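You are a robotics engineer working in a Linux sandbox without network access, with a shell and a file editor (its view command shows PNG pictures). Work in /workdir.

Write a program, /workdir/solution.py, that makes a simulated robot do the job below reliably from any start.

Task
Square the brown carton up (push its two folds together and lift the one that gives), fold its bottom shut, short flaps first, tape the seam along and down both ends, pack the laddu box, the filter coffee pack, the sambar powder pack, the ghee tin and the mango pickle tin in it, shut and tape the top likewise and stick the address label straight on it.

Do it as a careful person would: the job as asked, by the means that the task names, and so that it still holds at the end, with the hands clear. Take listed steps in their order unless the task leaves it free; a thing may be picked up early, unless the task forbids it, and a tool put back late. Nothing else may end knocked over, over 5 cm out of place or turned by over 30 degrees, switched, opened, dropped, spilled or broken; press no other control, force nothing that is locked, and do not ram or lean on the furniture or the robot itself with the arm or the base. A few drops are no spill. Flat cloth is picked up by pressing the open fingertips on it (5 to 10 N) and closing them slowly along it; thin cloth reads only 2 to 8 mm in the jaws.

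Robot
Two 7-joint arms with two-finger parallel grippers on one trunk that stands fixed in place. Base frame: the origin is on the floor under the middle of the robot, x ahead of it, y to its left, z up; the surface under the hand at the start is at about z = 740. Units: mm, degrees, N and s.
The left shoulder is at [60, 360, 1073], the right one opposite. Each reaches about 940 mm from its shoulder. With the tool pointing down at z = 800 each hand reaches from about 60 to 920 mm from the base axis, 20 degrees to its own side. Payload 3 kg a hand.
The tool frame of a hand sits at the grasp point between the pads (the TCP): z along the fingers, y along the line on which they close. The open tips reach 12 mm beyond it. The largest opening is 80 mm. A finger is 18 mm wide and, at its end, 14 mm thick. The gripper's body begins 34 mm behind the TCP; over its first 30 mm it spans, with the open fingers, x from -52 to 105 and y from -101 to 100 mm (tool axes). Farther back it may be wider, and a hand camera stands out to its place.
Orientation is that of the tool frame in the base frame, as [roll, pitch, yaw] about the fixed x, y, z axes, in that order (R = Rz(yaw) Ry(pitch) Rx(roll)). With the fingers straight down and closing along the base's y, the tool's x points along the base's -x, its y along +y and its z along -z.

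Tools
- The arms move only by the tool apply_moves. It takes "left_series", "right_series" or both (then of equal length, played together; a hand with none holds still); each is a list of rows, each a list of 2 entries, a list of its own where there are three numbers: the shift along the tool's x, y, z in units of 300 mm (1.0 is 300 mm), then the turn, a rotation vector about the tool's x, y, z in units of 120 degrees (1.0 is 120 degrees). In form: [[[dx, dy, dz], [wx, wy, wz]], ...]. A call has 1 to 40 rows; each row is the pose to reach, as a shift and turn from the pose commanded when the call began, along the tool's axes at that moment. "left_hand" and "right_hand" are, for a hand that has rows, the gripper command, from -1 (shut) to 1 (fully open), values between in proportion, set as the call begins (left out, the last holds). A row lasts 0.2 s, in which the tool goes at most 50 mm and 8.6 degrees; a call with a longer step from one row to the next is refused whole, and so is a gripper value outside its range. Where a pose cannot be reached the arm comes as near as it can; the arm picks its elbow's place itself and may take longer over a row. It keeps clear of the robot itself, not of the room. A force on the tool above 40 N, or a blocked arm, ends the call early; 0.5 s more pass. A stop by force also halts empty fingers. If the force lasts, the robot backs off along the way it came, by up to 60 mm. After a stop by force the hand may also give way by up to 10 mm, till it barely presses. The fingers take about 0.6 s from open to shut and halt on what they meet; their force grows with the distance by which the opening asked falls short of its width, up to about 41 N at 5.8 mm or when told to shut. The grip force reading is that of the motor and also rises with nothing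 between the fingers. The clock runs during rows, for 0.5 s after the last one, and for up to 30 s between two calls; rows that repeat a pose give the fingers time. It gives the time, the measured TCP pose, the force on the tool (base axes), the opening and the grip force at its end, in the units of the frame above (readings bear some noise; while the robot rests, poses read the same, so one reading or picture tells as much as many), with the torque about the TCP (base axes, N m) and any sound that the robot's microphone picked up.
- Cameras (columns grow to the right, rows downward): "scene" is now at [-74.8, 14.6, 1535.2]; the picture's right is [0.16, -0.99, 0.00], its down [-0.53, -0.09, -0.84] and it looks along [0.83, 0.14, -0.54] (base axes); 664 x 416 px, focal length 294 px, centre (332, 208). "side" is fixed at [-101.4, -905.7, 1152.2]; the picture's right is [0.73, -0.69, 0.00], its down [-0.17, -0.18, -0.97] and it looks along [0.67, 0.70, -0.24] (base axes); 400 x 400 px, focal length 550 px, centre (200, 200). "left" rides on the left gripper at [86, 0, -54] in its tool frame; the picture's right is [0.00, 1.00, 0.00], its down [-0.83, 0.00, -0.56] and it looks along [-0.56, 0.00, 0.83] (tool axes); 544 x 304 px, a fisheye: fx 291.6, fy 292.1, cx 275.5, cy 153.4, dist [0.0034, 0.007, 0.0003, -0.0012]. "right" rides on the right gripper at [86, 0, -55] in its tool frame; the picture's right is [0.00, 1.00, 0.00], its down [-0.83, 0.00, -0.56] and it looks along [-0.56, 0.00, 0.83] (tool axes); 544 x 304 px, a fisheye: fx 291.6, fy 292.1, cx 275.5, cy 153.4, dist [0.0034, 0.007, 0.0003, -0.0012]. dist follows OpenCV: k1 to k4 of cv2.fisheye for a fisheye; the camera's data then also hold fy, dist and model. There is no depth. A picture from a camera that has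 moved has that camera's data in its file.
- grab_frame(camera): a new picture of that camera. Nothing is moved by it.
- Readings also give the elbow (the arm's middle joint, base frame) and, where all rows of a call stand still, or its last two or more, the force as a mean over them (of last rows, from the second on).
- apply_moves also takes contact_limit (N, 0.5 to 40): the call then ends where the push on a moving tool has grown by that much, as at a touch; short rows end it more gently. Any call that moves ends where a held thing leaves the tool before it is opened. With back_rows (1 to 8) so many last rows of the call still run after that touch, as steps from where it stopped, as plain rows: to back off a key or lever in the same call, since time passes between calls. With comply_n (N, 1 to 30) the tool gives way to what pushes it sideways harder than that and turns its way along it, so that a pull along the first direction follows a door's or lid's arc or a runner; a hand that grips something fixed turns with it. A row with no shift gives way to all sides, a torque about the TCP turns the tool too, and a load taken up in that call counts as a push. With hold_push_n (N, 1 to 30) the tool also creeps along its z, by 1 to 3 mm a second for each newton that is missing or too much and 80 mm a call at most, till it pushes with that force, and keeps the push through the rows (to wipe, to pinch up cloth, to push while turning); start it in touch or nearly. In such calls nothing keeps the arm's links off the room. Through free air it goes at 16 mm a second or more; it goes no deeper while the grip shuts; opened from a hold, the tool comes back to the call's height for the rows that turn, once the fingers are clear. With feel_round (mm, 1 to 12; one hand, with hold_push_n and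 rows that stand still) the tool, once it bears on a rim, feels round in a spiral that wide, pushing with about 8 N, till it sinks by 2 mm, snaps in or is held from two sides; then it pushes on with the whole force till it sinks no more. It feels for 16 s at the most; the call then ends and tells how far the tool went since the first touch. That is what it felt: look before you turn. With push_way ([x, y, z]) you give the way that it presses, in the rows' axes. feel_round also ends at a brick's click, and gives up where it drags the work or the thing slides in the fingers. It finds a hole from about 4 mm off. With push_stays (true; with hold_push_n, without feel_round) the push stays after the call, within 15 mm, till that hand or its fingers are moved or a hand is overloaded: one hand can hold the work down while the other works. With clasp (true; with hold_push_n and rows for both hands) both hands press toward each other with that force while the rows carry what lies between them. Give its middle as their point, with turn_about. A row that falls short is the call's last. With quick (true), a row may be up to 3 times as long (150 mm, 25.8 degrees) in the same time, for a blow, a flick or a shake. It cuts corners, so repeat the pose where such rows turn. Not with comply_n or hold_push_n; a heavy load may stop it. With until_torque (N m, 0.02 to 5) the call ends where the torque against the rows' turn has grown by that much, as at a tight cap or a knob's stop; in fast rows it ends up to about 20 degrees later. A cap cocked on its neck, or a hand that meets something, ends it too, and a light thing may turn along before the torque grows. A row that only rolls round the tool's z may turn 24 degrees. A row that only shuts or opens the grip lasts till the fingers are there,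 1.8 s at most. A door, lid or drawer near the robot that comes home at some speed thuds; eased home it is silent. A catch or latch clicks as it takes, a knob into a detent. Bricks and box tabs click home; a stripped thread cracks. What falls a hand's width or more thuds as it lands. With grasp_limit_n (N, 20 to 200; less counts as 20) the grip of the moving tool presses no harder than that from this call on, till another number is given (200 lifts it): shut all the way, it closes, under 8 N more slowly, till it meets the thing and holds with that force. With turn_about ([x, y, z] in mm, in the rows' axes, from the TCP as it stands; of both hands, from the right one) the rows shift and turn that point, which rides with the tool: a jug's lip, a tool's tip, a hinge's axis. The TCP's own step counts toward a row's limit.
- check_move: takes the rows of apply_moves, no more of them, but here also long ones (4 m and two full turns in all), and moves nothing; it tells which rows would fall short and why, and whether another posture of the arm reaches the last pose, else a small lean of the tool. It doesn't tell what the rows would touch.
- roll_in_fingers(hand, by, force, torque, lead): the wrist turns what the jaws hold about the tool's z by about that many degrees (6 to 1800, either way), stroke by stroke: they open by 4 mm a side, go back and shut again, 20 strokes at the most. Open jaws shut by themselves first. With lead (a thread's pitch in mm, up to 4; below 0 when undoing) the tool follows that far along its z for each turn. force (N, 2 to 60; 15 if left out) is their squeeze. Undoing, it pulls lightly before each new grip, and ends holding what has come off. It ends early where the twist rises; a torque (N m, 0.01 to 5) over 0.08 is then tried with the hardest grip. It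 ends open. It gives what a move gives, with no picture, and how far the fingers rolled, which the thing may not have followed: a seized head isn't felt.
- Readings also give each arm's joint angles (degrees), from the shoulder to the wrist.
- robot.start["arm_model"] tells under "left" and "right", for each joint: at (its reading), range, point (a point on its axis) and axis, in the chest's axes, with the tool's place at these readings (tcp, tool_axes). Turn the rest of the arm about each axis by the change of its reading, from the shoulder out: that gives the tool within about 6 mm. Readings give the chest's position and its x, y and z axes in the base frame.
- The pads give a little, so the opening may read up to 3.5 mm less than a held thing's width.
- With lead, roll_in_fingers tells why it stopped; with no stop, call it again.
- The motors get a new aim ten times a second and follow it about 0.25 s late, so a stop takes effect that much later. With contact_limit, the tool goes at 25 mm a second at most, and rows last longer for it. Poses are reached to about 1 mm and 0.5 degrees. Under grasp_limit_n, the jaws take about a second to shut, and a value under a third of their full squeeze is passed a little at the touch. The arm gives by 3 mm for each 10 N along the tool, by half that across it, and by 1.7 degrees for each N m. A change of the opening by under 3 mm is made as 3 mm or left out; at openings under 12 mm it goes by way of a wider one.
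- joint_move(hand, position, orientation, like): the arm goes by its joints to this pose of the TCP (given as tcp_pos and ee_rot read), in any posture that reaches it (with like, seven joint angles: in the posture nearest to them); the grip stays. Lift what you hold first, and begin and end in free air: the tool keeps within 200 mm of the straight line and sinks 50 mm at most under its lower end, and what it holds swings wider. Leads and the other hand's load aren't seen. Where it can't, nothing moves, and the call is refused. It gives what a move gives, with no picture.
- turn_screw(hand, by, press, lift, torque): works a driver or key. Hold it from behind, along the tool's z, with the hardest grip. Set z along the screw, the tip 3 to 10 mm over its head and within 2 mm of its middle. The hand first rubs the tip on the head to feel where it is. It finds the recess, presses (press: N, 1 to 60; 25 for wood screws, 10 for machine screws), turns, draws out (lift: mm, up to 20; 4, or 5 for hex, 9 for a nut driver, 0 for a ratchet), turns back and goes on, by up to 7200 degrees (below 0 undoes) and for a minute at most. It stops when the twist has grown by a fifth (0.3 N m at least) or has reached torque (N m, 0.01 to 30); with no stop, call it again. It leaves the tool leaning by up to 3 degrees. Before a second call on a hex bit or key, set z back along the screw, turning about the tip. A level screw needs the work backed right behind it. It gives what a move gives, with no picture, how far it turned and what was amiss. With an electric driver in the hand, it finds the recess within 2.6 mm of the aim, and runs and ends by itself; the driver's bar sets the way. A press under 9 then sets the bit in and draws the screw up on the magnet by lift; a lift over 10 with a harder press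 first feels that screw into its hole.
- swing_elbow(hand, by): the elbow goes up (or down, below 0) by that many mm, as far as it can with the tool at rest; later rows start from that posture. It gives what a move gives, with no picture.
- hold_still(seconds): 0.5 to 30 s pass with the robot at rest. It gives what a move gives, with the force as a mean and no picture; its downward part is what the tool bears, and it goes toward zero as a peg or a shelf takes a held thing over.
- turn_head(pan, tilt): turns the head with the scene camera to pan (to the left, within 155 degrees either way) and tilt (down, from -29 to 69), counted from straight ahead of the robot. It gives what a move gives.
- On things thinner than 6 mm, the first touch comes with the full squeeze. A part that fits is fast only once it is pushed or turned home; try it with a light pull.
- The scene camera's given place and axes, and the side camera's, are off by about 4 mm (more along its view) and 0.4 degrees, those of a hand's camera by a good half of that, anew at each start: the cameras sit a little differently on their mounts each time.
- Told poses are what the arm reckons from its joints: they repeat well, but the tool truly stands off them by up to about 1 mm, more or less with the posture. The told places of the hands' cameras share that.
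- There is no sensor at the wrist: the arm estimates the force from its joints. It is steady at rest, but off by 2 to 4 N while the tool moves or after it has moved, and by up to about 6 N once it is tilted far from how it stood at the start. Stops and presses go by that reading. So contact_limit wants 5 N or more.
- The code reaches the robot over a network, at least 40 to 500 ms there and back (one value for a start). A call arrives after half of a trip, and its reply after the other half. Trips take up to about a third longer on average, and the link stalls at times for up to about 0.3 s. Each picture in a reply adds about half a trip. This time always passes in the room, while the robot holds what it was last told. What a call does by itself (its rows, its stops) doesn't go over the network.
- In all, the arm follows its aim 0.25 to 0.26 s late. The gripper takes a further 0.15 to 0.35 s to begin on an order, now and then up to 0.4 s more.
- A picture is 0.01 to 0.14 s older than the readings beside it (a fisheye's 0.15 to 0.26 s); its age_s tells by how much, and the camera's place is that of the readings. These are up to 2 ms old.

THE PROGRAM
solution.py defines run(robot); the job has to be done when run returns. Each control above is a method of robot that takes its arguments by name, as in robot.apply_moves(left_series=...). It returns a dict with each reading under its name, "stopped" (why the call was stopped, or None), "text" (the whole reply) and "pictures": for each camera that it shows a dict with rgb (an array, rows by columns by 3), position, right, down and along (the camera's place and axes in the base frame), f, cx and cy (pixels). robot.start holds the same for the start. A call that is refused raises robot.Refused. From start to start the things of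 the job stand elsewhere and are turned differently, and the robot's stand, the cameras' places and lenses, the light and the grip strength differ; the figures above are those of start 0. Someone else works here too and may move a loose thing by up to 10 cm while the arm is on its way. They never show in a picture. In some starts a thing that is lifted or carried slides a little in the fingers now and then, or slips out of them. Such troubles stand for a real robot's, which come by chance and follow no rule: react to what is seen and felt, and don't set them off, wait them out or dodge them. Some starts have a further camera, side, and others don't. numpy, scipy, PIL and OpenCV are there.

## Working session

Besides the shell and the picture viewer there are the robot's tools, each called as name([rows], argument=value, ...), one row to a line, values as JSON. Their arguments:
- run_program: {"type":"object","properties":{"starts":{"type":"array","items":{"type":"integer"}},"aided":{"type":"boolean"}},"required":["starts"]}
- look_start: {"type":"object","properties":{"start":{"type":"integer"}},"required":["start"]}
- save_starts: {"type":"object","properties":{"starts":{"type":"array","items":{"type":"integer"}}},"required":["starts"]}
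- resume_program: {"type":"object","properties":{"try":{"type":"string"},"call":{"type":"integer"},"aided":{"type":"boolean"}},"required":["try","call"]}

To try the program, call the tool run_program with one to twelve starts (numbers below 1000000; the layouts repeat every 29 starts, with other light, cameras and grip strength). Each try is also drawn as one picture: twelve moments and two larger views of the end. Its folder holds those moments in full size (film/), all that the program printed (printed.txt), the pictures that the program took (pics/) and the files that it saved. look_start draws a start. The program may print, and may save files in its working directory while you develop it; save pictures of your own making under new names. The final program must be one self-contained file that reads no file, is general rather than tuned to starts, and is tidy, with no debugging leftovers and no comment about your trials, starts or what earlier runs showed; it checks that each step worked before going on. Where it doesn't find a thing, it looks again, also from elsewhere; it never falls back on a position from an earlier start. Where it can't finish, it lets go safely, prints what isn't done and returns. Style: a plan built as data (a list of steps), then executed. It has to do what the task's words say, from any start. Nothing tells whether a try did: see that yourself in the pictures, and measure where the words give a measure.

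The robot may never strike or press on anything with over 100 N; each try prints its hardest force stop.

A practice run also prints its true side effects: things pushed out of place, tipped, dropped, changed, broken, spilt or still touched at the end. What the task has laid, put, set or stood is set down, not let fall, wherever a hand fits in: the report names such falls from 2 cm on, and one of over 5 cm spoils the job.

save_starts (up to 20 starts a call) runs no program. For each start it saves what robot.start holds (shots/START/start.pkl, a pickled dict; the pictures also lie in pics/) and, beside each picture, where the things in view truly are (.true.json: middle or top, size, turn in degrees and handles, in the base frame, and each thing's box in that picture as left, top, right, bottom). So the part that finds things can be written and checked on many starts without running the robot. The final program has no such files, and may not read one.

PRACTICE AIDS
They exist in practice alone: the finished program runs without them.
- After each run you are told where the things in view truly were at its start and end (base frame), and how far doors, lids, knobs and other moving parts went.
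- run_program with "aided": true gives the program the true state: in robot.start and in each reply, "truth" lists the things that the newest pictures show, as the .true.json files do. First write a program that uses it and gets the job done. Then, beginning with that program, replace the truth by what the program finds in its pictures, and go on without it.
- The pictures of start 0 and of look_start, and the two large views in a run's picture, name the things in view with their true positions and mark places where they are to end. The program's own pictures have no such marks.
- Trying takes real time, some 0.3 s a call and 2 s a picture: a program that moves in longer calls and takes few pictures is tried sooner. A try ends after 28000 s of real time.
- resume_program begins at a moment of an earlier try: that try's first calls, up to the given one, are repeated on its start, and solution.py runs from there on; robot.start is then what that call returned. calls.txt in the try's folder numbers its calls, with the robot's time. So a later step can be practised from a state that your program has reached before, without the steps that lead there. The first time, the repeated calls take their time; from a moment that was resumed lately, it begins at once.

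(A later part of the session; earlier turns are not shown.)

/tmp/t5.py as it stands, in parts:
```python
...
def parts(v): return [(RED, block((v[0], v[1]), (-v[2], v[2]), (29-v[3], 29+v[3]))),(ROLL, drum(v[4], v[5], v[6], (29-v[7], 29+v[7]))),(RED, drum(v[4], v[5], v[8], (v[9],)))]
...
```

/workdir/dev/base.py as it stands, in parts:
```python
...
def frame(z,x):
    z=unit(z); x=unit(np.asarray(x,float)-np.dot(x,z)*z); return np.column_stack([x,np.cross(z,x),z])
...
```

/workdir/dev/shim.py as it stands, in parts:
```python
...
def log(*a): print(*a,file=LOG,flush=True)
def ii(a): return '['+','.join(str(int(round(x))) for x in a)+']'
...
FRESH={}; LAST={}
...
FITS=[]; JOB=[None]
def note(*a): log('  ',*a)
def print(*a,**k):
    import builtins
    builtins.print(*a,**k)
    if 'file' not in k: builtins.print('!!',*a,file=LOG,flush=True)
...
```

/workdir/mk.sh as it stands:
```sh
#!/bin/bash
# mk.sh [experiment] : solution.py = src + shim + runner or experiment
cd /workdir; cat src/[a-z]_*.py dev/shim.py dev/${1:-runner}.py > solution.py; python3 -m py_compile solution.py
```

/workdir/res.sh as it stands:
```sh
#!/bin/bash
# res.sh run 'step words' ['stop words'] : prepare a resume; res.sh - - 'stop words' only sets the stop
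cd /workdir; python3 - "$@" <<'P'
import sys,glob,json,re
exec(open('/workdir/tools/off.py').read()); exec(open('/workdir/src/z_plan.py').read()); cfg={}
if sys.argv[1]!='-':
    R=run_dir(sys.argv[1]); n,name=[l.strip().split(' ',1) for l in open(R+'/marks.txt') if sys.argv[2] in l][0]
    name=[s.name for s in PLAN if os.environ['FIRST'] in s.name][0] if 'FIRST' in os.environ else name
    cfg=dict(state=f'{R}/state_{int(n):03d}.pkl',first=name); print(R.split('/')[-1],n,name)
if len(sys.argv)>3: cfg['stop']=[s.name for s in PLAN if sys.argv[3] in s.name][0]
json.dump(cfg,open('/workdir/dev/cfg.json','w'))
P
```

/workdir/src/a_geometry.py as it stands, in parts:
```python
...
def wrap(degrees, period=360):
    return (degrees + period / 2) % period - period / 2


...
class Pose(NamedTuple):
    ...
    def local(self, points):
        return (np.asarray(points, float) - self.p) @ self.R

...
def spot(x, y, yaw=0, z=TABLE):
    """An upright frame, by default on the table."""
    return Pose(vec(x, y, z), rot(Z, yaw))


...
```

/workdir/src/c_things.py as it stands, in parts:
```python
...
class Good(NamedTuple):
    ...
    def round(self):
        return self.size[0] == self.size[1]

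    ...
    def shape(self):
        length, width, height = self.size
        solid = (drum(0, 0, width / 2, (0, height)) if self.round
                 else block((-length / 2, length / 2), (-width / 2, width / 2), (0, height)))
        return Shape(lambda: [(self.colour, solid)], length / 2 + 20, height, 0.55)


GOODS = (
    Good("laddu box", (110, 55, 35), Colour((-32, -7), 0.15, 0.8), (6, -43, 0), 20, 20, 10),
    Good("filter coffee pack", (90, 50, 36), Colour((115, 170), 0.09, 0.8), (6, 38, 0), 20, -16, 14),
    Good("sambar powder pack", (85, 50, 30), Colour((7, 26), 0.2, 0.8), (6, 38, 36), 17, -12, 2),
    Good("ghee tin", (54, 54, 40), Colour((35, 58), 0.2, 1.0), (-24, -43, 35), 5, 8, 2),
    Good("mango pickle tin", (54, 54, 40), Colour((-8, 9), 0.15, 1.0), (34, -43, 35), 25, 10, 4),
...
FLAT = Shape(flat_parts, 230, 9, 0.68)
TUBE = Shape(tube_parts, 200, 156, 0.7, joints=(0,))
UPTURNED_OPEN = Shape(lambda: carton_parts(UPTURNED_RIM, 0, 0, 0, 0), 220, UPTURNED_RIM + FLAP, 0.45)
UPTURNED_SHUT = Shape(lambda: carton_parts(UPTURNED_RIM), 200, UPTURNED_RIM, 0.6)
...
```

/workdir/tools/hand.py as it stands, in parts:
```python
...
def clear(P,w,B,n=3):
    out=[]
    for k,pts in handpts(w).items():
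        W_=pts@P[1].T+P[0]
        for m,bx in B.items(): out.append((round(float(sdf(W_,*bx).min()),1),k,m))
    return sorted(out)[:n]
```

```bash
cd /workdir && tail -22 dev/shim.py | cut -c1-220; wc -l dev/shim.py
```

```text
    for c in cams:
        try: JOB[0].body.robot.grab_frame(camera=c)
        except Exception as e: pass
def dump(o):
    if isinstance(o,Pose): return ('Pose',o.p,o.R)
    if isinstance(o,Held): return ('Held',)+tuple(dump(x) for x in o)
    if isinstance(o,dict): return {k:dump(v) for k,v in o.items()}
    return o
def undump(o):
    if isinstance(o,tuple) and o and isinstance(o[0],str) and o[0] in('Pose','Held'): return globals()[o[0]](*[undump(x) for x in o[1:]])
    if isinstance(o,dict): return {k:undump(v) for k,v in o.items()}
    return o
def mark(job,name):
    log(f'=== {name} @{CNT[0]} t={job.body.reply["clock"]:.0f} real={time.time()-T0:.0f}')
    st=dict(n=CNT[0],TR=TR,job=dump({k:v for k,v in vars(job).items() if k!='body'}),body=dump({k:v for k,v in vars(job.body).items() if k not in('robot','reply')}))
    pickle.dump(st,open(f'state_{CNT[0]:03d}.pkl','wb')); open('marks.txt','a').write(f'{CNT[0]} {name}\n')
T0=time.time()
def begin(robot):
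    job=Job(Proxy(robot)); JOB[0]=job; cfg=json.load(open('/workdir/dev/cfg.json')); first=None
    if robot.start['clock']>0:
        st=pickle.load(open(cfg['state'],'rb')); CNT[0]=st['n']; TR.update(st['TR']); vars(job).update(undump(st['job'])); vars(job.body).update(undump(st['body'])); first=cfg['first']
    return job,cfg,first
86 dev/shim.py
```

```bash
cd /workdir && cat >> dev/shim.py <<'P'
_recognise=recognise
def carton_truth(shape):
    c=FRESH.get('brown carton')
    if c is None: return None
    F=spot(*c['centre'][:2],wrap(c['yaw']+90,180))
    if shape is FLAT: return F@spot(0,-75,0,0)
    if shape is TUBE: return F
    return F@spot(77 if shape in(UPTURNED_OPEN,UPTURNED_SHUT) else -77,0,0,0)
def recognise(pictures,shape,guess=None):
    FITS.clear(); f=_recognise(pictures,shape,guess)
    name=[k for k,v in globals().items() if v is shape] or [g.name for g in GOODS if g.colour==shape.parts()[0][0]] or ['address label']; name=name[0]
    if guess is None: return f
    if f is None: note('see',name,'NONE',[(ii(x.frame.p[:2]),round(float(x.match),2),round(x.seen,2)) for x in FITS[-2:]]); return f
    t=FRESH.get({'LABEL':'address label'}.get(name,name)); F=spot(*t['centre'][:2],t['yaw']+90*('label' in t['name'])) if t else (carton_truth(shape) if name.isupper() and name not in('TAPE_GUN','LABEL') else None)
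    d=np.linalg.norm(f.frame.p-guess.p)
    note('see',name,ii(f.frame.p[:2]),f'{f.frame.yaw:.1f}',ii(f.joints) if f.joints else '',f'm{f.match:.2f} s{f.seen:.2f}',f"err{F.local(f.frame.p)[:2]} {wrap(f.frame.yaw-F.yaw,180):.1f}" if F else '',f'MOVED {d:.0f}' if d>25 else '')
    return f
P
cat > tools/sum.py <<'P'
import sys,glob,re
for n in sys.argv[1:]:
  for R in sorted(glob.glob(f'/workdir/runs/{int(n):03d}_*')):
    L=open(R+'/log.txt').read().splitlines(); m=[l for l in L if l.startswith('===')]; T='\n'.join(L)
    print(R.split('/')[-1],m[-1],'grip',re.findall(r'w2[12]\.\d g(\d+)',T)[:1],'tube',re.findall(r'see TUBE \S+ \S+ (\S+)',T)[:1],'tape',[min(map(int,x.split())) for x in re.findall(r'tape \[(.*)\]',T)]); k=0
    for i,l in enumerate(L):
        c=lambda: ([x.split()[0] for x in L[:i] if x.startswith('#')] or ['#'])[-1]
        if l.startswith(('!!','FAIL')) or 'MOVED' in l or 'NONE' in l:
            k+=1
            if k<7: print('    ',c(),l[:150])
        elif l.startswith('   label'): print('  ',l[:60])
        elif re.search('heard:.*(thud|crack|clat|knock)',l): print('    ',l.split()[0],l[l.index('heard'):][:80])
P
./res.sh -; ./mk.sh
```

```text
(no output)
```

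run_program(starts=[4,13,1,5,9,12], aided=true)

```text
start 4: the program ran to its end; ended at 361 s after 210 calls; force stops 5, the hardest at 62 N; side effects: parcel gun is still touched; picture: runs/070_start4/film.png
truly, at the start (base frame, mm): brown carton middle [671.0, -128.0, 742.0], turned -88.0 degrees; laddu box middle [702.0, 211.0, 757.0], turned -15.0 degrees; brown carton inside top [627.0, -130.0, 818.0], turned -88.0 degrees; filter coffee pack middle [702.0, 62.0, 758.0], turned 18.0 degrees; sambar powder pack middle [827.0, 226.0, 755.0], turned -6.0 degrees; ghee tin middle [804.0, 50.0, 760.0], turned -96.0 degrees; mango pickle tin middle [881.0, 113.0, 760.0], turned -80.0 degrees; address label middle [963.0, -311.0, 815.0], turned -118.0 degrees; brown carton back bottom flap middle [588.0, -281.0, 751.0], turned to 0.0 degrees (shut 90.0, open 0.0); brown carton back wall middle [676.0, -278.0, 751.0], turned to 178.0 degrees (shut 90.0, open 0.0); brown carton front bottom flap middle [583.0, -131.0, 742.0], turned to 0.0 degrees (shut 90.0, open 0.0); brown carton left wall middle [670.0, -93.0, 748.0], turned to 2.0 degrees (shut 90.0, open 0.0); brown carton left bottom flap middle [585.0, -96.0, 748.0], turned to 0.0 degrees (shut 90.0, open 0.0); brown carton back top flap middle [765.0, -275.0, 751.0], turned to 0.0 degrees (shut 90.0, open 0.0); brown carton left top flap middle [755.0, -90.0, 748.0], turned to 0.0 degrees (shut 90.0, open 0.0); brown carton front top flap middle [760.0, -125.0, 742.0], turned to 0.0 degrees (shut 90.0, open 0.0)
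truly, at the end (base frame, mm): brown carton middle [586.0, -180.0, 866.0], turned -104.0 degrees; laddu box middle [702.0, 211.0, 757.0], turned -15.0 degrees; brown carton inside top [661.0, -198.0, 911.0], turned -104.0 degrees; filter coffee pack middle [603.0, 133.0, 758.0], turned -12.0 degrees; sambar powder pack middle [827.0, 226.0, 755.0], turned -6.0 degrees; ghee tin middle [736.0, 86.0, 760.0], turned -96.0 degrees; mango pickle tin middle [792.0, 326.0, 760.0], turned -66.0 degrees; address label middle [963.0, -311.0, 815.0], turned -118.0 degrees; red tape gun middle [639.0, 45.0, 1268.0], turned -139.0 degrees; brown carton left bottom flap middle [678.0, -127.0, 913.0], turned to 90.0 degrees (shut 90.0, open 0.0); brown carton front bottom flap middle [623.0, -189.0, 917.0], turned to 90.3 degrees (shut 90.0, open 0.0); brown carton left wall middle [687.0, -90.0, 866.0], turned to 90.1 degrees (shut 90.0, open 0.0); brown carton back bottom flap middle [698.0, -207.0, 917.0], turned to 90.3 degrees (shut 90.0, open 0.0); brown carton right bottom flap middle [643.0, -270.0, 913.0], turned to 90.0 degrees (shut 90.0, open 0.0); brown carton back wall middle [735.0, -216.0, 866.0], turned to 89.9 degrees (shut 90.0, open 0.0); brown carton left top flap middle [687.0, -90.0, 782.0], turned to 0.0 degrees (shut 90.0, open 0.0)
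truly, parts that move: brown carton back bottom flap turns from 90 (shut) to 0 (open) degrees: 0 at the start, 0 to 90.3 on the way, 90.3 at the end; brown carton back wall turns from 90 (shut) to 0 (open) degrees: 178 at the start, 64.3 to 178 on the way, 89.9 at the end; brown carton front bottom flap turns from 90 (shut) to 0 (open) degrees: 0 at the start, 0 to 90.3 on the way, 90.3 at the end; brown carton left wall turns from 90 (shut) to 0 (open) degrees: 2 at the start, 2 to 115.7 on the way, 90.1 at the end; brown carton left bottom flap turns from 90 (shut) to 0 (open) degrees: 0 at the start, 0 to 116.7 on the way, 90 at the end; brown carton back top flap turns from 90 (shut) to 0 (open) degrees: 0 at the start, 0 to 0 on the way, 0 at the end; brown carton left top flap turns from 90 (shut) to 0 (open) degrees: 0 at the start, 0 to 0 on the way, 0 at the end; brown carton front top flap turns from 90 (shut) to 0 (open) degrees: 0 at the start, 0 to 1.7 on the way, 1.7 at the end
Trouble in 'tape the bottom': the left hand fell short of its pose
Trouble in letting go: the arm stopped: stopped in row 5 (left hand): the force on the tool passed its limit at 45 N (the readings are from after the stop); the commanded pose is now the measured one
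Trouble in letting go: the arm stopped: stopped in row 3 (right hand): the force on the tool passed its limit at 62 N (the readings are from after the stop); the commanded pose is now the measured one
Trouble in letting go: the arm stopped: stopped in row 2 (left hand): the force on the tool passed its limit at 61 N (the readings are from after the stop); the commanded pose is now the measured one
Trouble in 'tape the bottom': the arm stopped: stopped in row 3 (left hand): the force on the tool passed its limit at 43 N (the readings are from after the stop); the commanded pose is now the measured one
Trouble in letting go: the arm stopped: stopped in row 1 (left hand): the arm was blocked; the commanded pose is now the measured one
Trouble in letting go: it found no way there; nothing moved
Trouble in letting go: it found no way there; nothing moved
Trouble in 'tape the bottom': the arm stopped: stopped in row 3 (left hand): the force on the tool passed its limit at 44 N (the readings are from after the stop); the commanded pose is now the measured one
Trouble in letting go: it found no way there; nothing moved
Trouble in letting go: it found no way there; nothing moved
Trouble in letting go: it found no way there; nothing moved
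Trouble in 'tape the bottom': the left hand fell short of its pose
Trouble in letting go: it found no way there; nothing moved
Trouble in letting go: it found no way there; nothing moved
Trouble in letting go: it found no way there; nothing moved

start 13: the program ran to its end; ended at 757 s after 345 calls; force stops 1, the hardest at 40 N; side effects: none; picture: runs/070_start13/film.png
truly, at the start (base frame, mm): brown carton middle [650.0, -264.0, 742.0], turned -65.0 degrees; laddu box middle [649.0, 26.0, 757.0], turned 18.0 degrees; brown carton inside top [610.0, -284.0, 818.0], turned -65.0 degrees; filter coffee pack middle [606.0, -88.0, 758.0], turned -13.0 degrees; sambar powder pack middle [790.0, 79.0, 755.0], turned -3.0 degrees; ghee tin middle [768.0, -72.0, 760.0], turned -116.0 degrees; mango pickle tin middle [887.0, -29.0, 760.0], turned -111.0 degrees; address label middle [914.0, -451.0, 815.0], turned -103.0 degrees; brown carton left bottom flap middle [558.0, -269.0, 748.0], turned to 0.0 degrees (shut 90.0, open 0.0); brown carton front bottom flap middle [570.0, -303.0, 742.0], turned to 0.0 degrees (shut 90.0, open 0.0); brown carton left wall middle [635.0, -233.0, 748.0], turned to 2.0 degrees (shut 90.0, open 0.0); brown carton back bottom flap middle [634.0, -438.0, 751.0], turned to 0.0 degrees (shut 90.0, open 0.0); brown carton right bottom flap middle [653.0, -468.0, 744.0], turned to -0.0 degrees (shut 90.0, open 0.0); brown carton left top flap middle [711.0, -196.0, 748.0], turned to 0.0 degrees (shut 90.0, open 0.0); brown carton back wall middle [714.0, -400.0, 751.0], turned to 178.0 degrees (shut 90.0, open 0.0); brown carton front top flap middle [730.0, -226.0, 742.0], turned to 0.0 degrees (shut 90.0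, open 0.0)
truly, at the end (base frame, mm): brown carton middle [740.0, -209.0, 792.0], turned -106.0 degrees; laddu box middle [664.0, -236.0, 765.0], turned -15.0 degrees; brown carton inside top [666.0, -188.0, 748.0], turned -106.0 degrees; filter coffee pack middle [688.0, -150.0, 765.0], turned -15.0 degrees; sambar powder pack middle [797.0, 74.0, 765.0], turned 23.0 degrees; ghee tin middle [704.0, 227.0, 760.0], turned -97.0 degrees; mango pickle tin middle [771.0, 170.0, 760.0], turned -96.0 degrees; address label middle [914.0, -451.0, 815.0], turned -103.0 degrees; brown carton right top flap middle [628.0, -328.0, 863.0], turned to -52.1 degrees (shut 90.0, open 0.0); brown carton back top flap middle [562.0, -165.0, 868.0], turned to -50.6 degrees (shut 90.0, open 0.0); brown carton front top flap middle [769.0, -217.0, 867.0], turned to -50.5 degrees (shut 90.0, open 0.0); brown carton left top flap middle [703.0, -54.0, 863.0], turned to -52.3 degrees (shut 90.0, open 0.0); brown carton right wall middle [635.0, -298.0, 793.0], turned to 87.5 degrees (shut 90.0, open 0.0); brown carton back wall middle [591.0, -173.0, 793.0], turned to 92.5 degrees (shut 90.0, open 0.0); brown carton right bottom flap middle [643.0, -261.0, 746.0], turned to 89.8 degrees (shut 90.0, open 0.0); brown carton left wall middle [696.0, -83.0, 793.0], turned to 87.5 degrees (shut 90.0, open 0.0)
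truly, parts that move: brown carton left bottom flap turns from 90 (shut) to 0 (open) degrees: 0 at the start, 0 to 114.2 on the way, 89.8 at the end; brown carton front bottom flap turns from 90 (shut) to 0 (open) degrees: 0 at the start, -0.4 to 90.3 on the way, 90.1 at the end; brown carton left wall turns from 90 (shut) to 0 (open) degrees: 2 at the start, 2 to 115.1 on the way, 87.5 at the end; brown carton back bottom flap turns from 90 (shut) to 0 (open) degrees: 0 at the start, -0.6 to 89.8 on the way, 89.8 at the end; brown carton right bottom flap turns from 90 (shut) to 0 (open) degrees: -0 at the start, -0 to 118.1 on the way, 89.8 at the end; brown carton left top flap turns from 90 (shut) to 0 (open) degrees: 0 at the start, -104 to 0 on the way, -52.3 at the end; brown carton back wall turns from 90 (shut) to 0 (open) degrees: 178 at the start, 64.9 to 178 on the way, 92.5 at the end; brown carton front top flap turns from 90 (shut) to 0 (open) degrees: 0 at the start, -101.2 to 0.7 on the way, -50.5 at the end
Trouble in 'square the carton up': the arm stopped: stopped in row 5 (right hand): the force on the tool passed its limit at 40 N (the readings are from after the stop); the commanded pose is now the measured one
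Trouble in 'pack the filter coffee pack': the arm stopped: stopped in row 9 (left hand): the held thing left the tool; the commanded pose is now the measured one
Trouble in 'pack the sambar powder pack': the sambar powder pack is not square in the jaws
Trouble in 'pack the sambar powder pack': the sambar powder pack is not square in the jaws
Trouble in 'pack the sambar powder pack': the sambar powder pack is not square in the jaws
Trouble in 'pack the sambar powder pack': the sambar powder pack is not square in the jaws

start 1: the program ran to its end; ended at 61 s after 53 calls; force stops 0; side effects: none; picture: runs/070_start1/film.png
truly, at the start (base frame, mm): brown carton middle [692.0, -106.0, 742.0], turned -77.0 degrees; laddu box middle [633.0, 288.0, 757.0], turned 5.0 degrees; brown carton inside top [649.0, -116.0, 818.0], turned -77.0 degrees; filter coffee pack middle [658.0, 123.0, 758.0], turned -9.0 degrees; sambar powder pack middle [823.0, 266.0, 755.0], turned -9.0 degrees; ghee tin middle [758.0, 144.0, 760.0], turned -66.0 degrees; mango pickle tin middle [868.0, 174.0, 760.0], turned -81.0 degrees; address label middle [894.0, -286.0, 815.0], turned -86.0 degrees; brown carton front bottom flap middle [606.0, -125.0, 742.0], turned to 0.0 degrees (shut 90.0, open 0.0); brown carton back bottom flap middle [638.0, -272.0, 751.0], turned to 0.0 degrees (shut 90.0, open 0.0); brown carton left bottom flap middle [602.0, -90.0, 748.0], turned to 0.0 degrees (shut 90.0, open 0.0); brown carton right bottom flap middle [650.0, -305.0, 744.0], turned to -0.0 degrees (shut 90.0, open 0.0); brown carton back wall middle [725.0, -252.0, 751.0], turned to 178.0 degrees (shut 90.0, open 0.0); brown carton left wall middle [685.0, -72.0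, 748.0], turned to 2.0 degrees (shut 90.0, open 0.0); brown carton right wall middle [733.0, -287.0, 744.0], turned to 2.0 degrees (shut 90.0, open 0.0); brown carton left top flap middle [767.0, -53.0, 748.0], turned to 0.0 degrees (shut 90.0, open 0.0)
truly, at the end (base frame, mm): laddu box middle [633.0, 288.0, 757.0], turned 5.0 degrees; brown carton inside top [646.0, -79.0, 818.0], turned -92.0 degrees; filter coffee pack middle [658.0, 123.0, 758.0], turned -9.0 degrees; sambar powder pack middle [823.0, 266.0, 755.0], turned -9.0 degrees; ghee tin middle [758.0, 144.0, 760.0], turned -66.0 degrees; mango pickle tin middle [868.0, 174.0, 760.0], turned -81.0 degrees; address label middle [894.0, -286.0, 815.0], turned -86.0 degrees; brown carton right bottom flap middle [600.0, -263.0, 744.0], turned to -0.0 degrees (shut 90.0, open 0.0); brown carton back bottom flap middle [597.0, -228.0, 751.0], turned to 0.0 degrees (shut 90.0, open 0.0); brown carton right wall middle [685.0, -265.0, 744.0], turned to 2.0 degrees (shut 90.0, open 0.0); brown carton back wall middle [686.0, -230.0, 751.0], turned to 178.0 degrees (shut 90.0, open 0.0); brown carton left bottom flap middle [606.0, -43.0, 748.0], turned to 0.0 degrees (shut 90.0, open 0.0); brown carton right top flap middle [770.0, -267.0, 744.0], turned to -0.0 degrees (shut 90.0, open 0.0); brown carton left wall middle [691.0, -45.0, 748.0], turned to 2.0 degrees (shut 90.0, open 0.0); brown carton back top flap middle [775.0, -232.0, 751.0], turned to -0.0 degrees (shut 90.0, open 0.0)
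truly, parts that move: brown carton front bottom flap turns from 90 (shut) to 0 (open) degrees: 0 at the start, 0 to 0 on the way, 0 at the end; brown carton back bottom flap turns from 90 (shut) to 0 (open) degrees: 0 at the start, 0 to 0 on the way, 0 at the end; brown carton left bottom flap turns from 90 (shut) to 0 (open) degrees: 0 at the start, 0 to 0 on the way, 0 at the end; brown carton right bottom flap turns from 90 (shut) to 0 (open) degrees: -0 at the start, -0 to -0 on the way, -0 at the end; brown carton back wall turns from 90 (shut) to 0 (open) degrees: 178 at the start, 178 to 178 on the way, 178 at the end; brown carton left wall turns from 90 (shut) to 0 (open) degrees: 2 at the start, 2 to 2 on the way, 2 at the end; brown carton right wall turns from 90 (shut) to 0 (open) degrees: 2 at the start, 2 to 2 on the way, 2 at the end; brown carton left top flap turns from 90 (shut) to 0 (open) degrees: 0 at the start, 0 to 0 on the way, 0 at the end
Trouble in 'square the carton up': the carton does not look as it should
Trouble in 'square the carton up': the carton does not look as it should
Trouble in 'square the carton up': the carton does not look as it should

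start 5: the program ran to its end; ended at 909 s after 425 calls; force stops 0; side effects: none; picture: runs/070_start5/film.png
truly, at the start (base frame, mm): brown carton middle [678.0, -94.0, 742.0], turned -96.0 degrees; laddu box middle [629.0, 221.0, 757.0], turned -1.0 degrees; brown carton inside top [634.0, -90.0, 818.0], turned -96.0 degrees; filter coffee pack middle [651.0, 107.0, 758.0], turned 5.0 degrees; sambar powder pack middle [868.0, 180.0, 755.0], turned 28.0 degrees; ghee tin middle [756.0, 130.0, 760.0], turned -103.0 degrees; mango pickle tin middle [889.0, 64.0, 760.0], turned -63.0 degrees; address label middle [914.0, -191.0, 815.0], turned -107.0 degrees; brown carton back bottom flap middle [574.0, -234.0, 751.0], turned to 0.0 degrees (shut 90.0, open 0.0); brown carton right bottom flap middle [575.0, -270.0, 744.0], turned to -0.0 degrees (shut 90.0, open 0.0); brown carton back wall middle [663.0, -243.0, 751.0], turned to 178.0 degrees (shut 90.0, open 0.0); brown carton front bottom flap middle [590.0, -85.0, 742.0], turned to 0.0 degrees (shut 90.0, open 0.0); brown carton back top flap middle [751.0, -252.0, 751.0], turned to 0.0 degrees (shut 90.0, open 0.0); brown carton left bottom flap middle [597.0, -51.0, 748.0], turned to 0.0 degrees (shut 90.0, open 0.0); brown carton left wall middle [681.0, -59.0, 748.0], turned to 2.0 degrees (shut 90.0, open 0.0); brown carton front top flap middle [766.0, -103.0, 742.0], turned to 0.0 degrees (shut 90.0, open 0.0)
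truly, at the end (base frame, mm): brown carton middle [758.0, -135.0, 792.0], turned -92.0 degrees; laddu box middle [692.0, -173.0, 766.0], turned -1.0 degrees; filter coffee pack middle [700.0, -94.0, 767.0], turned 0.0 degrees; sambar powder pack middle [699.0, -90.0, 800.0], turned -2.0 degrees; mango pickle tin middle [727.0, -171.0, 803.0], turned -50.0 degrees; address label middle [914.0, -191.0, 815.0], turned -107.0 degrees; brown carton right top flap middle [679.0, -208.0, 842.0], turned to 88.3 degrees (shut 90.0, open 0.0); brown carton back top flap middle [636.0, -135.0, 872.0], turned to 49.2 degrees (shut 90.0, open 0.0); brown carton front top flap middle [733.0, -134.0, 870.0], turned to 45.7 degrees (shut 90.0, open 0.0); brown carton left top flap middle [687.0, -61.0, 842.0], turned to 88.2 degrees (shut 90.0, open 0.0); brown carton right wall middle [677.0, -246.0, 795.0], turned to 88.2 degrees (shut 90.0, open 0.0); brown carton left wall middle [686.0, -22.0, 795.0], turned to 88.2 degrees (shut 90.0, open 0.0); brown carton back wall middle [605.0, -134.0, 797.0], turned to 91.8 degrees (shut 90.0, open 0.0)
truly, parts that move: brown carton back bottom flap turns from 90 (shut) to 0 (open) degrees: 0 at the start, -0.6 to 89.8 on the way, 88.3 at the end; brown carton right bottom flap turns from 90 (shut) to 0 (open) degrees: -0 at the start, -0 to 118.7 on the way, 89.6 at the end; brown carton back wall turns from 90 (shut) to 0 (open) degrees: 178 at the start, 64.5 to 178 on the way, 91.8 at the end; brown carton front bottom flap turns from 90 (shut) to 0 (open) degrees: 0 at the start, 0 to 90.3 on the way, 88 at the end; brown carton back top flap turns from 90 (shut) to 0 (open) degrees: 0 at the start, -98.9 to 90.3 on the way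, 49.2 at the end; brown carton left bottom flap turns from 90 (shut) to 0 (open) degrees: 0 at the start, 0 to 112.4 on the way, 89.6 at the end; brown carton left wall turns from 90 (shut) to 0 (open) degrees: 2 at the start, 2 to 115.5 on the way, 88.2 at the end; brown carton front top flap turns from 90 (shut) to 0 (open) degrees: 0 at the start, -107.8 to 90.3 on the way, 45.7 at the end
Trouble in 'tape the bottom': the hand has landed on the tape gun
Trouble in 'tape the bottom': the hand has landed on the tape gun
Trouble in 'tape the bottom': the hand has landed on the tape gun
Trouble in 'tape the top': the hand has landed on the tape gun
Trouble in 'tape the top': the hand has landed on the tape gun
Trouble in 'tape the top': the hand has landed on the tape gun
Trouble in 'tape the top': the hand has landed on the tape gun

start 9: the program ran to its end; ended at 1120 s after 452 calls; force stops 1, the hardest at 40 N; side effects: none; picture: runs/070_start9/film.png
truly, at the start (base frame, mm): brown carton middle [744.0, -97.0, 742.0], turned -120.0 degrees; laddu box middle [657.0, 213.0, 757.0], turned -1.0 degrees; brown carton inside top [706.0, -75.0, 818.0], turned -120.0 degrees; filter coffee pack middle [613.0, 106.0, 758.0], turned -2.0 degrees; sambar powder pack middle [813.0, 245.0, 755.0], turned -13.0 degrees; ghee tin middle [715.0, 109.0, 760.0], turned -109.0 degrees; mango pickle tin middle [843.0, 130.0, 760.0], turned -78.0 degrees; address label middle [903.0, -305.0, 815.0], turned -82.0 degrees; brown carton right bottom flap middle [578.0, -215.0, 744.0], turned to -0.0 degrees (shut 90.0, open 0.0); brown carton back bottom flap middle [593.0, -183.0, 751.0], turned to 0.0 degrees (shut 90.0, open 0.0); brown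 carton back wall middle [670.0, -227.0, 751.0], turned to 178.0 degrees (shut 90.0, open 0.0); brown carton back top flap middle [747.0, -271.0, 751.0], turned to 0.0 degrees (shut 90.0, open 0.0); brown carton front bottom flap middle [667.0, -53.0, 742.0], turned to 0.0 degrees (shut 90.0, open 0.0); brown carton left bottom flap middle [688.0, -24.0, 748.0], turned to 0.0 degrees (shut 90.0, open 0.0); brown carton left wall middle [762.0, -67.0, 748.0], turned to 2.0 degrees (shut 90.0, open 0.0); brown carton front top flap middle [821.0, -141.0, 742.0], turned to 0.0 degrees (shut 90.0, open 0.0)
truly, at the end (base frame, mm): brown carton middle [755.0, -142.0, 792.0], turned -95.0 degrees; address label middle [645.0, -141.0, 845.0], turned -5.0 degrees; brown carton right top flap middle [670.0, -212.0, 839.0], turned to 89.9 degrees (shut 90.0, open 0.0); brown carton back top flap middle [639.0, -138.0, 843.0], turned to 90.3 degrees (shut 90.0, open 0.0); brown carton right wall middle [668.0, -250.0, 792.0], turned to 87.6 degrees (shut 90.0, open 0.0); brown carton left top flap middle [686.0, -65.0, 839.0], turned to 89.9 degrees (shut 90.0, open 0.0); brown carton front top flap middle [717.0, -139.0, 843.0], turned to 90.2 degrees (shut 90.0, open 0.0); brown carton left wall middle [688.0, -27.0, 792.0], turned to 87.6 degrees (shut 90.0, open 0.0); brown carton back wall middle [601.0, -135.0, 792.0], turned to 92.4 degrees (shut 90.0, open 0.0)
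truly, parts that move: brown carton right bottom flap turns from 90 (shut) to 0 (open) degrees: -0 at the start, -0 to 116.7 on the way, 89.7 at the end; brown carton back bottom flap turns from 90 (shut) to 0 (open) degrees: 0 at the start, -0.5 to 90.3 on the way, 90 at the end; brown carton back wall turns from 90 (shut) to 0 (open) degrees: 178 at the start, 63.7 to 178 on the way, 92.4 at the end; brown carton back top flap turns from 90 (shut) to 0 (open) degrees: 0 at the start, -101.2 to 90.3 on the way, 90.3 at the end; brown carton front bottom flap turns from 90 (shut) to 0 (open) degrees: 0 at the start, 0 to 90.3 on the way, 90 at the end; brown carton left bottom flap turns from 90 (shut) to 0 (open) degrees: 0 at the start, 0 to 114.2 on the way, 89.7 at the end; brown carton left wall turns from 90 (shut) to 0 (open) degrees: 2 at the start, 2 to 116.3 on the way, 87.6 at the end; brown carton front top flap turns from 90 (shut) to 0 (open) degrees: 0 at the start, -101.5 to 90.3 on the way, 90.2 at the end
Trouble in 'square the carton up': the flat carton does not slide into place
Trouble in 'square the carton up': the flat carton does not slide into place
Trouble in 'stand the carton bottom up': the arm stopped: stopped in row 21 (left hand): the force on the tool passed its limit at 40 N (the readings are from after the stop); the commanded pose is now the measured one

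start 12: the program ran to its end; ended at 330 s after 152 calls; force stops 0; side effects: none; picture: runs/070_start12/film.png
truly, at the start (base frame, mm): brown carton middle [729.0, -115.0, 742.0], turned -104.0 degrees; laddu box middle [624.0, 279.0, 757.0], turned -32.0 degrees; brown carton inside top [686.0, -104.0, 818.0], turned -104.0 degrees; filter coffee pack middle [612.0, 155.0, 758.0], turned -26.0 degrees; sambar powder pack middle [771.0, 253.0, 755.0], turned -9.0 degrees; ghee tin middle [762.0, 81.0, 760.0], turned -83.0 degrees; mango pickle tin middle [854.0, 137.0, 760.0], turned -76.0 degrees; address label middle [891.0, -285.0, 815.0], turned -95.0 degrees; brown carton back bottom flap middle [606.0, -239.0, 751.0], turned to 0.0 degrees (shut 90.0, open 0.0); brown carton right bottom flap middle [601.0, -274.0, 744.0], turned to -0.0 degrees (shut 90.0, open 0.0); brown carton front bottom flap middle [643.0, -93.0, 742.0], turned to 0.0 degrees (shut 90.0, open 0.0); brown carton back wall middle [692.0, -260.0, 751.0], turned to 178.0 degrees (shut 90.0, open 0.0); brown carton left bottom flap middle [655.0, -60.0, 748.0], turned to 0.0 degrees (shut 90.0, open 0.0); brown carton right wall middle [684.0, -295.0, 744.0], turned to 2.0 degrees (shut 90.0, open 0.0); brown carton left wall middle [737.0, -81.0, 748.0], turned to 2.0 degrees (shut 90.0, open 0.0); brown carton back top flap middle [779.0, -282.0, 751.0], turned to 0.0 degrees (shut 90.0, open 0.0)
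truly, at the end (base frame, mm): brown carton middle [609.0, -112.0, 866.0], turned -107.0 degrees; laddu box middle [624.0, 279.0, 757.0], turned -32.0 degrees; filter coffee pack middle [612.0, 155.0, 758.0], turned -26.0 degrees; sambar powder pack middle [771.0, 253.0, 755.0], turned -9.0 degrees; ghee tin middle [756.0, 138.0, 760.0], turned -88.0 degrees; mango pickle tin middle [854.0, 137.0, 760.0], turned -76.0 degrees; address label middle [891.0, -285.0, 815.0], turned -95.0 degrees; brown carton right bottom flap middle [661.0, -207.0, 914.0], turned to 88.3 degrees (shut 90.0, open 0.0); brown carton right wall middle [649.0, -243.0, 866.0], turned to 88.3 degrees (shut 90.0, open 0.0); brown carton front bottom flap middle [638.0, -120.0, 940.0], turned to 52.5 degrees (shut 90.0, open 0.0); brown carton back bottom flap middle [726.0, -152.0, 940.0], turned to 52.3 degrees (shut 90.0, open 0.0); brown carton left bottom flap middle [702.0, -65.0, 914.0], turned to 88.3 degrees (shut 90.0, open 0.0); brown carton left wall middle [714.0, -29.0, 866.0], turned to 88.3 degrees (shut 90.0, open 0.0); brown carton back wall middle [755.0, -160.0, 866.0], turned to 91.7 degrees (shut 90.0, open 0.0); brown carton right top flap middle [649.0, -243.0, 782.0], turned to 0.0 degrees (shut 90.0, open 0.0); brown carton left top flap middle [714.0, -29.0, 782.0], turned to -0.0 degrees (shut 90.0, open 0.0)
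truly, parts that move: brown carton back bottom flap turns from 90 (shut) to 0 (open) degrees: 0 at the start, -0.6 to 89.7 on the way, 52.3 at the end; brown carton right bottom flap turns from 90 (shut) to 0 (open) degrees: -0 at the start, -0 to 118.2 on the way, 88.3 at the end; brown carton front bottom flap turns from 90 (shut) to 0 (open) degrees: 0 at the start, -0.1 to 90 on the way, 52.5 at the end; brown carton back wall turns from 90 (shut) to 0 (open) degrees: 178 at the start, 63.9 to 178 on the way, 91.7 at the end; brown carton left bottom flap turns from 90 (shut) to 0 (open) degrees: 0 at the start, 0 to 112.3 on the way, 88.3 at the end; brown carton right wall turns from 90 (shut) to 0 (open) degrees: 2 at the start, 2 to 116.1 on the way, 88.3 at the end; brown carton left wall turns from 90 (shut) to 0 (open) degrees: 2 at the start, 2 to 116.1 on the way, 88.3 at the end; brown carton back top flap turns from 90 (shut) to 0 (open) degrees: 0 at the start, -0.8 to 2.3 on the way, 1.1 at the end
Trouble in 'tape the bottom': the hand has landed on the tape gun
Trouble in 'tape the bottom': the hand has landed on the tape gun
Trouble in 'tape the bottom': the hand has landed on the tape gun
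Trouble in 'tape the bottom': the hand has landed on the tape gun
```

```bash
cd /workdir; python3 tools/sum.py 70
```

```text
070_start1 === square the carton up @5 t=5 real=8 grip [] tube [] tape []
     #13    see FLAT NONE [('[629,-205]', 0.28, np.float64(0.76)), ('[632,-209]', 0.34, np.float64(0.76))]
     #13 !! Trouble in 'square the carton up': the carton does not look as it should
     #26    see FLAT NONE [('[639,-180]', 0.2, np.float64(0.8)), ('[631,-208]', 0.34, np.float64(0.76))]
     #26 !! Trouble in 'square the carton up': the carton does not look as it should
     #39    see FLAT NONE [('[640,-181]', 0.2, np.float64(0.8)), ('[632,-209]', 0.33, np.float64(0.76))]
     #39 !! Trouble in 'square the carton up': the carton does not look as it should
070_start12 === tape the bottom @71 t=172 real=200 grip [] tube ['[-25]'] tape []
     #13    see FLAT [684,-154] -10.6  m0.76 s1.00  MOVED 45
     #77 !! Trouble in 'tape the bottom': the hand has landed on the tape gun
     #98 !! Trouble in 'tape the bottom': the hand has landed on the tape gun
     #119 !! Trouble in 'tape the bottom': the hand has landed on the tape gun
     #140 !! Trouble in 'tape the bottom': the hand has landed on the tape gun
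     #150 FAIL tape the bottom
070_start13 === pack the sambar powder pack @284 t=643 real=680 grip ['36'] tube ['[-25]'] tape [26, 58, 84]
     #84    see FLAT [683,-170] 1.0  m0.79 s1.00  MOVED 165
     #91 !! Trouble in 'square the carton up': the arm stopped: stopped in row 5 (right hand): the force on the tool passed its limit at 40 N (the readings are
     #257 heard: thud
     #257 !! Trouble in 'pack the filter coffee pack': the arm stopped: stopped in row 9 (left hand): the held thing left the tool; the commanded pose is now th
     #290 !! Trouble in 'pack the sambar powder pack': the sambar powder pack is not square in the jaws
     #305 !! Trouble in 'pack the sambar powder pack': the sambar powder pack is not square in the jaws
     #320 !! Trouble in 'pack the sambar powder pack': the sambar powder pack is not square in the jaws
070_start4 === tape the bottom @123 t=252 real=266 grip ['33'] tube ['[-24]'] tape []
     #65    see FLAT [681,-151] -8.1  m0.74 s1.00 err[ 1.1 -2.3] 0.9 MOVED 60
     #79    see TUBE [651,-210] -8.6 [-24] m0.91 s1.00 err[-1.6 -3.9] -0.6 MOVED 26
     #143 !! Trouble in 'tape the bottom': the left hand fell short of its pose
     #150 !! Trouble in letting go: the arm stopped: stopped in row 5 (left hand): the force on the tool passed its limit at 45 N (the readings are from after t
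     #155 !! Trouble in letting go: the arm stopped: stopped in row 3 (right hand): the force on the tool passed its limit at 62 N (the readings are from after 
     #160 !! Trouble in letting go: the arm stopped: stopped in row 2 (left hand): the force on the tool passed its limit at 61 N (the readings are from after t
070_start5 === tape the top @344 t=763 real=853 grip ['33'] tube ['[-26]'] tape [1, 49, 84]
     #97 !! Trouble in 'tape the bottom': the hand has landed on the tape gun
     #118 !! Trouble in 'tape the bottom': the hand has landed on the tape gun
     #139 !! Trouble in 'tape the bottom': the hand has landed on the tape gun
     #350 !! Trouble in 'tape the top': the hand has landed on the tape gun
     #371 !! Trouble in 'tape the top': the hand has landed on the tape gun
     #392 !! Trouble in 'tape the top': the hand has landed on the tape gun
070_start9 === end @450 t=1119 real=1270 grip ['31'] tube ['[-29]'] tape [21, 78, 91, 27, 89, 83]
     #53 !! Trouble in 'square the carton up': the flat carton does not slide into place
     #89 !! Trouble in 'square the carton up': the flat carton does not slide into place
     #129 !! Trouble in 'stand the carton bottom up': the arm stopped: stopped in row 21 (left hand): the force on the tool passed its limit at 40 N (the readin
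     #303    see ghee tin [723,148] -16.6  m0.95 s1.00 err[-1.9 -0.9] -86.6 MOVED 41
      label [-32.8  -6.7   0. ] 89.91507097471356 0.8906398
```

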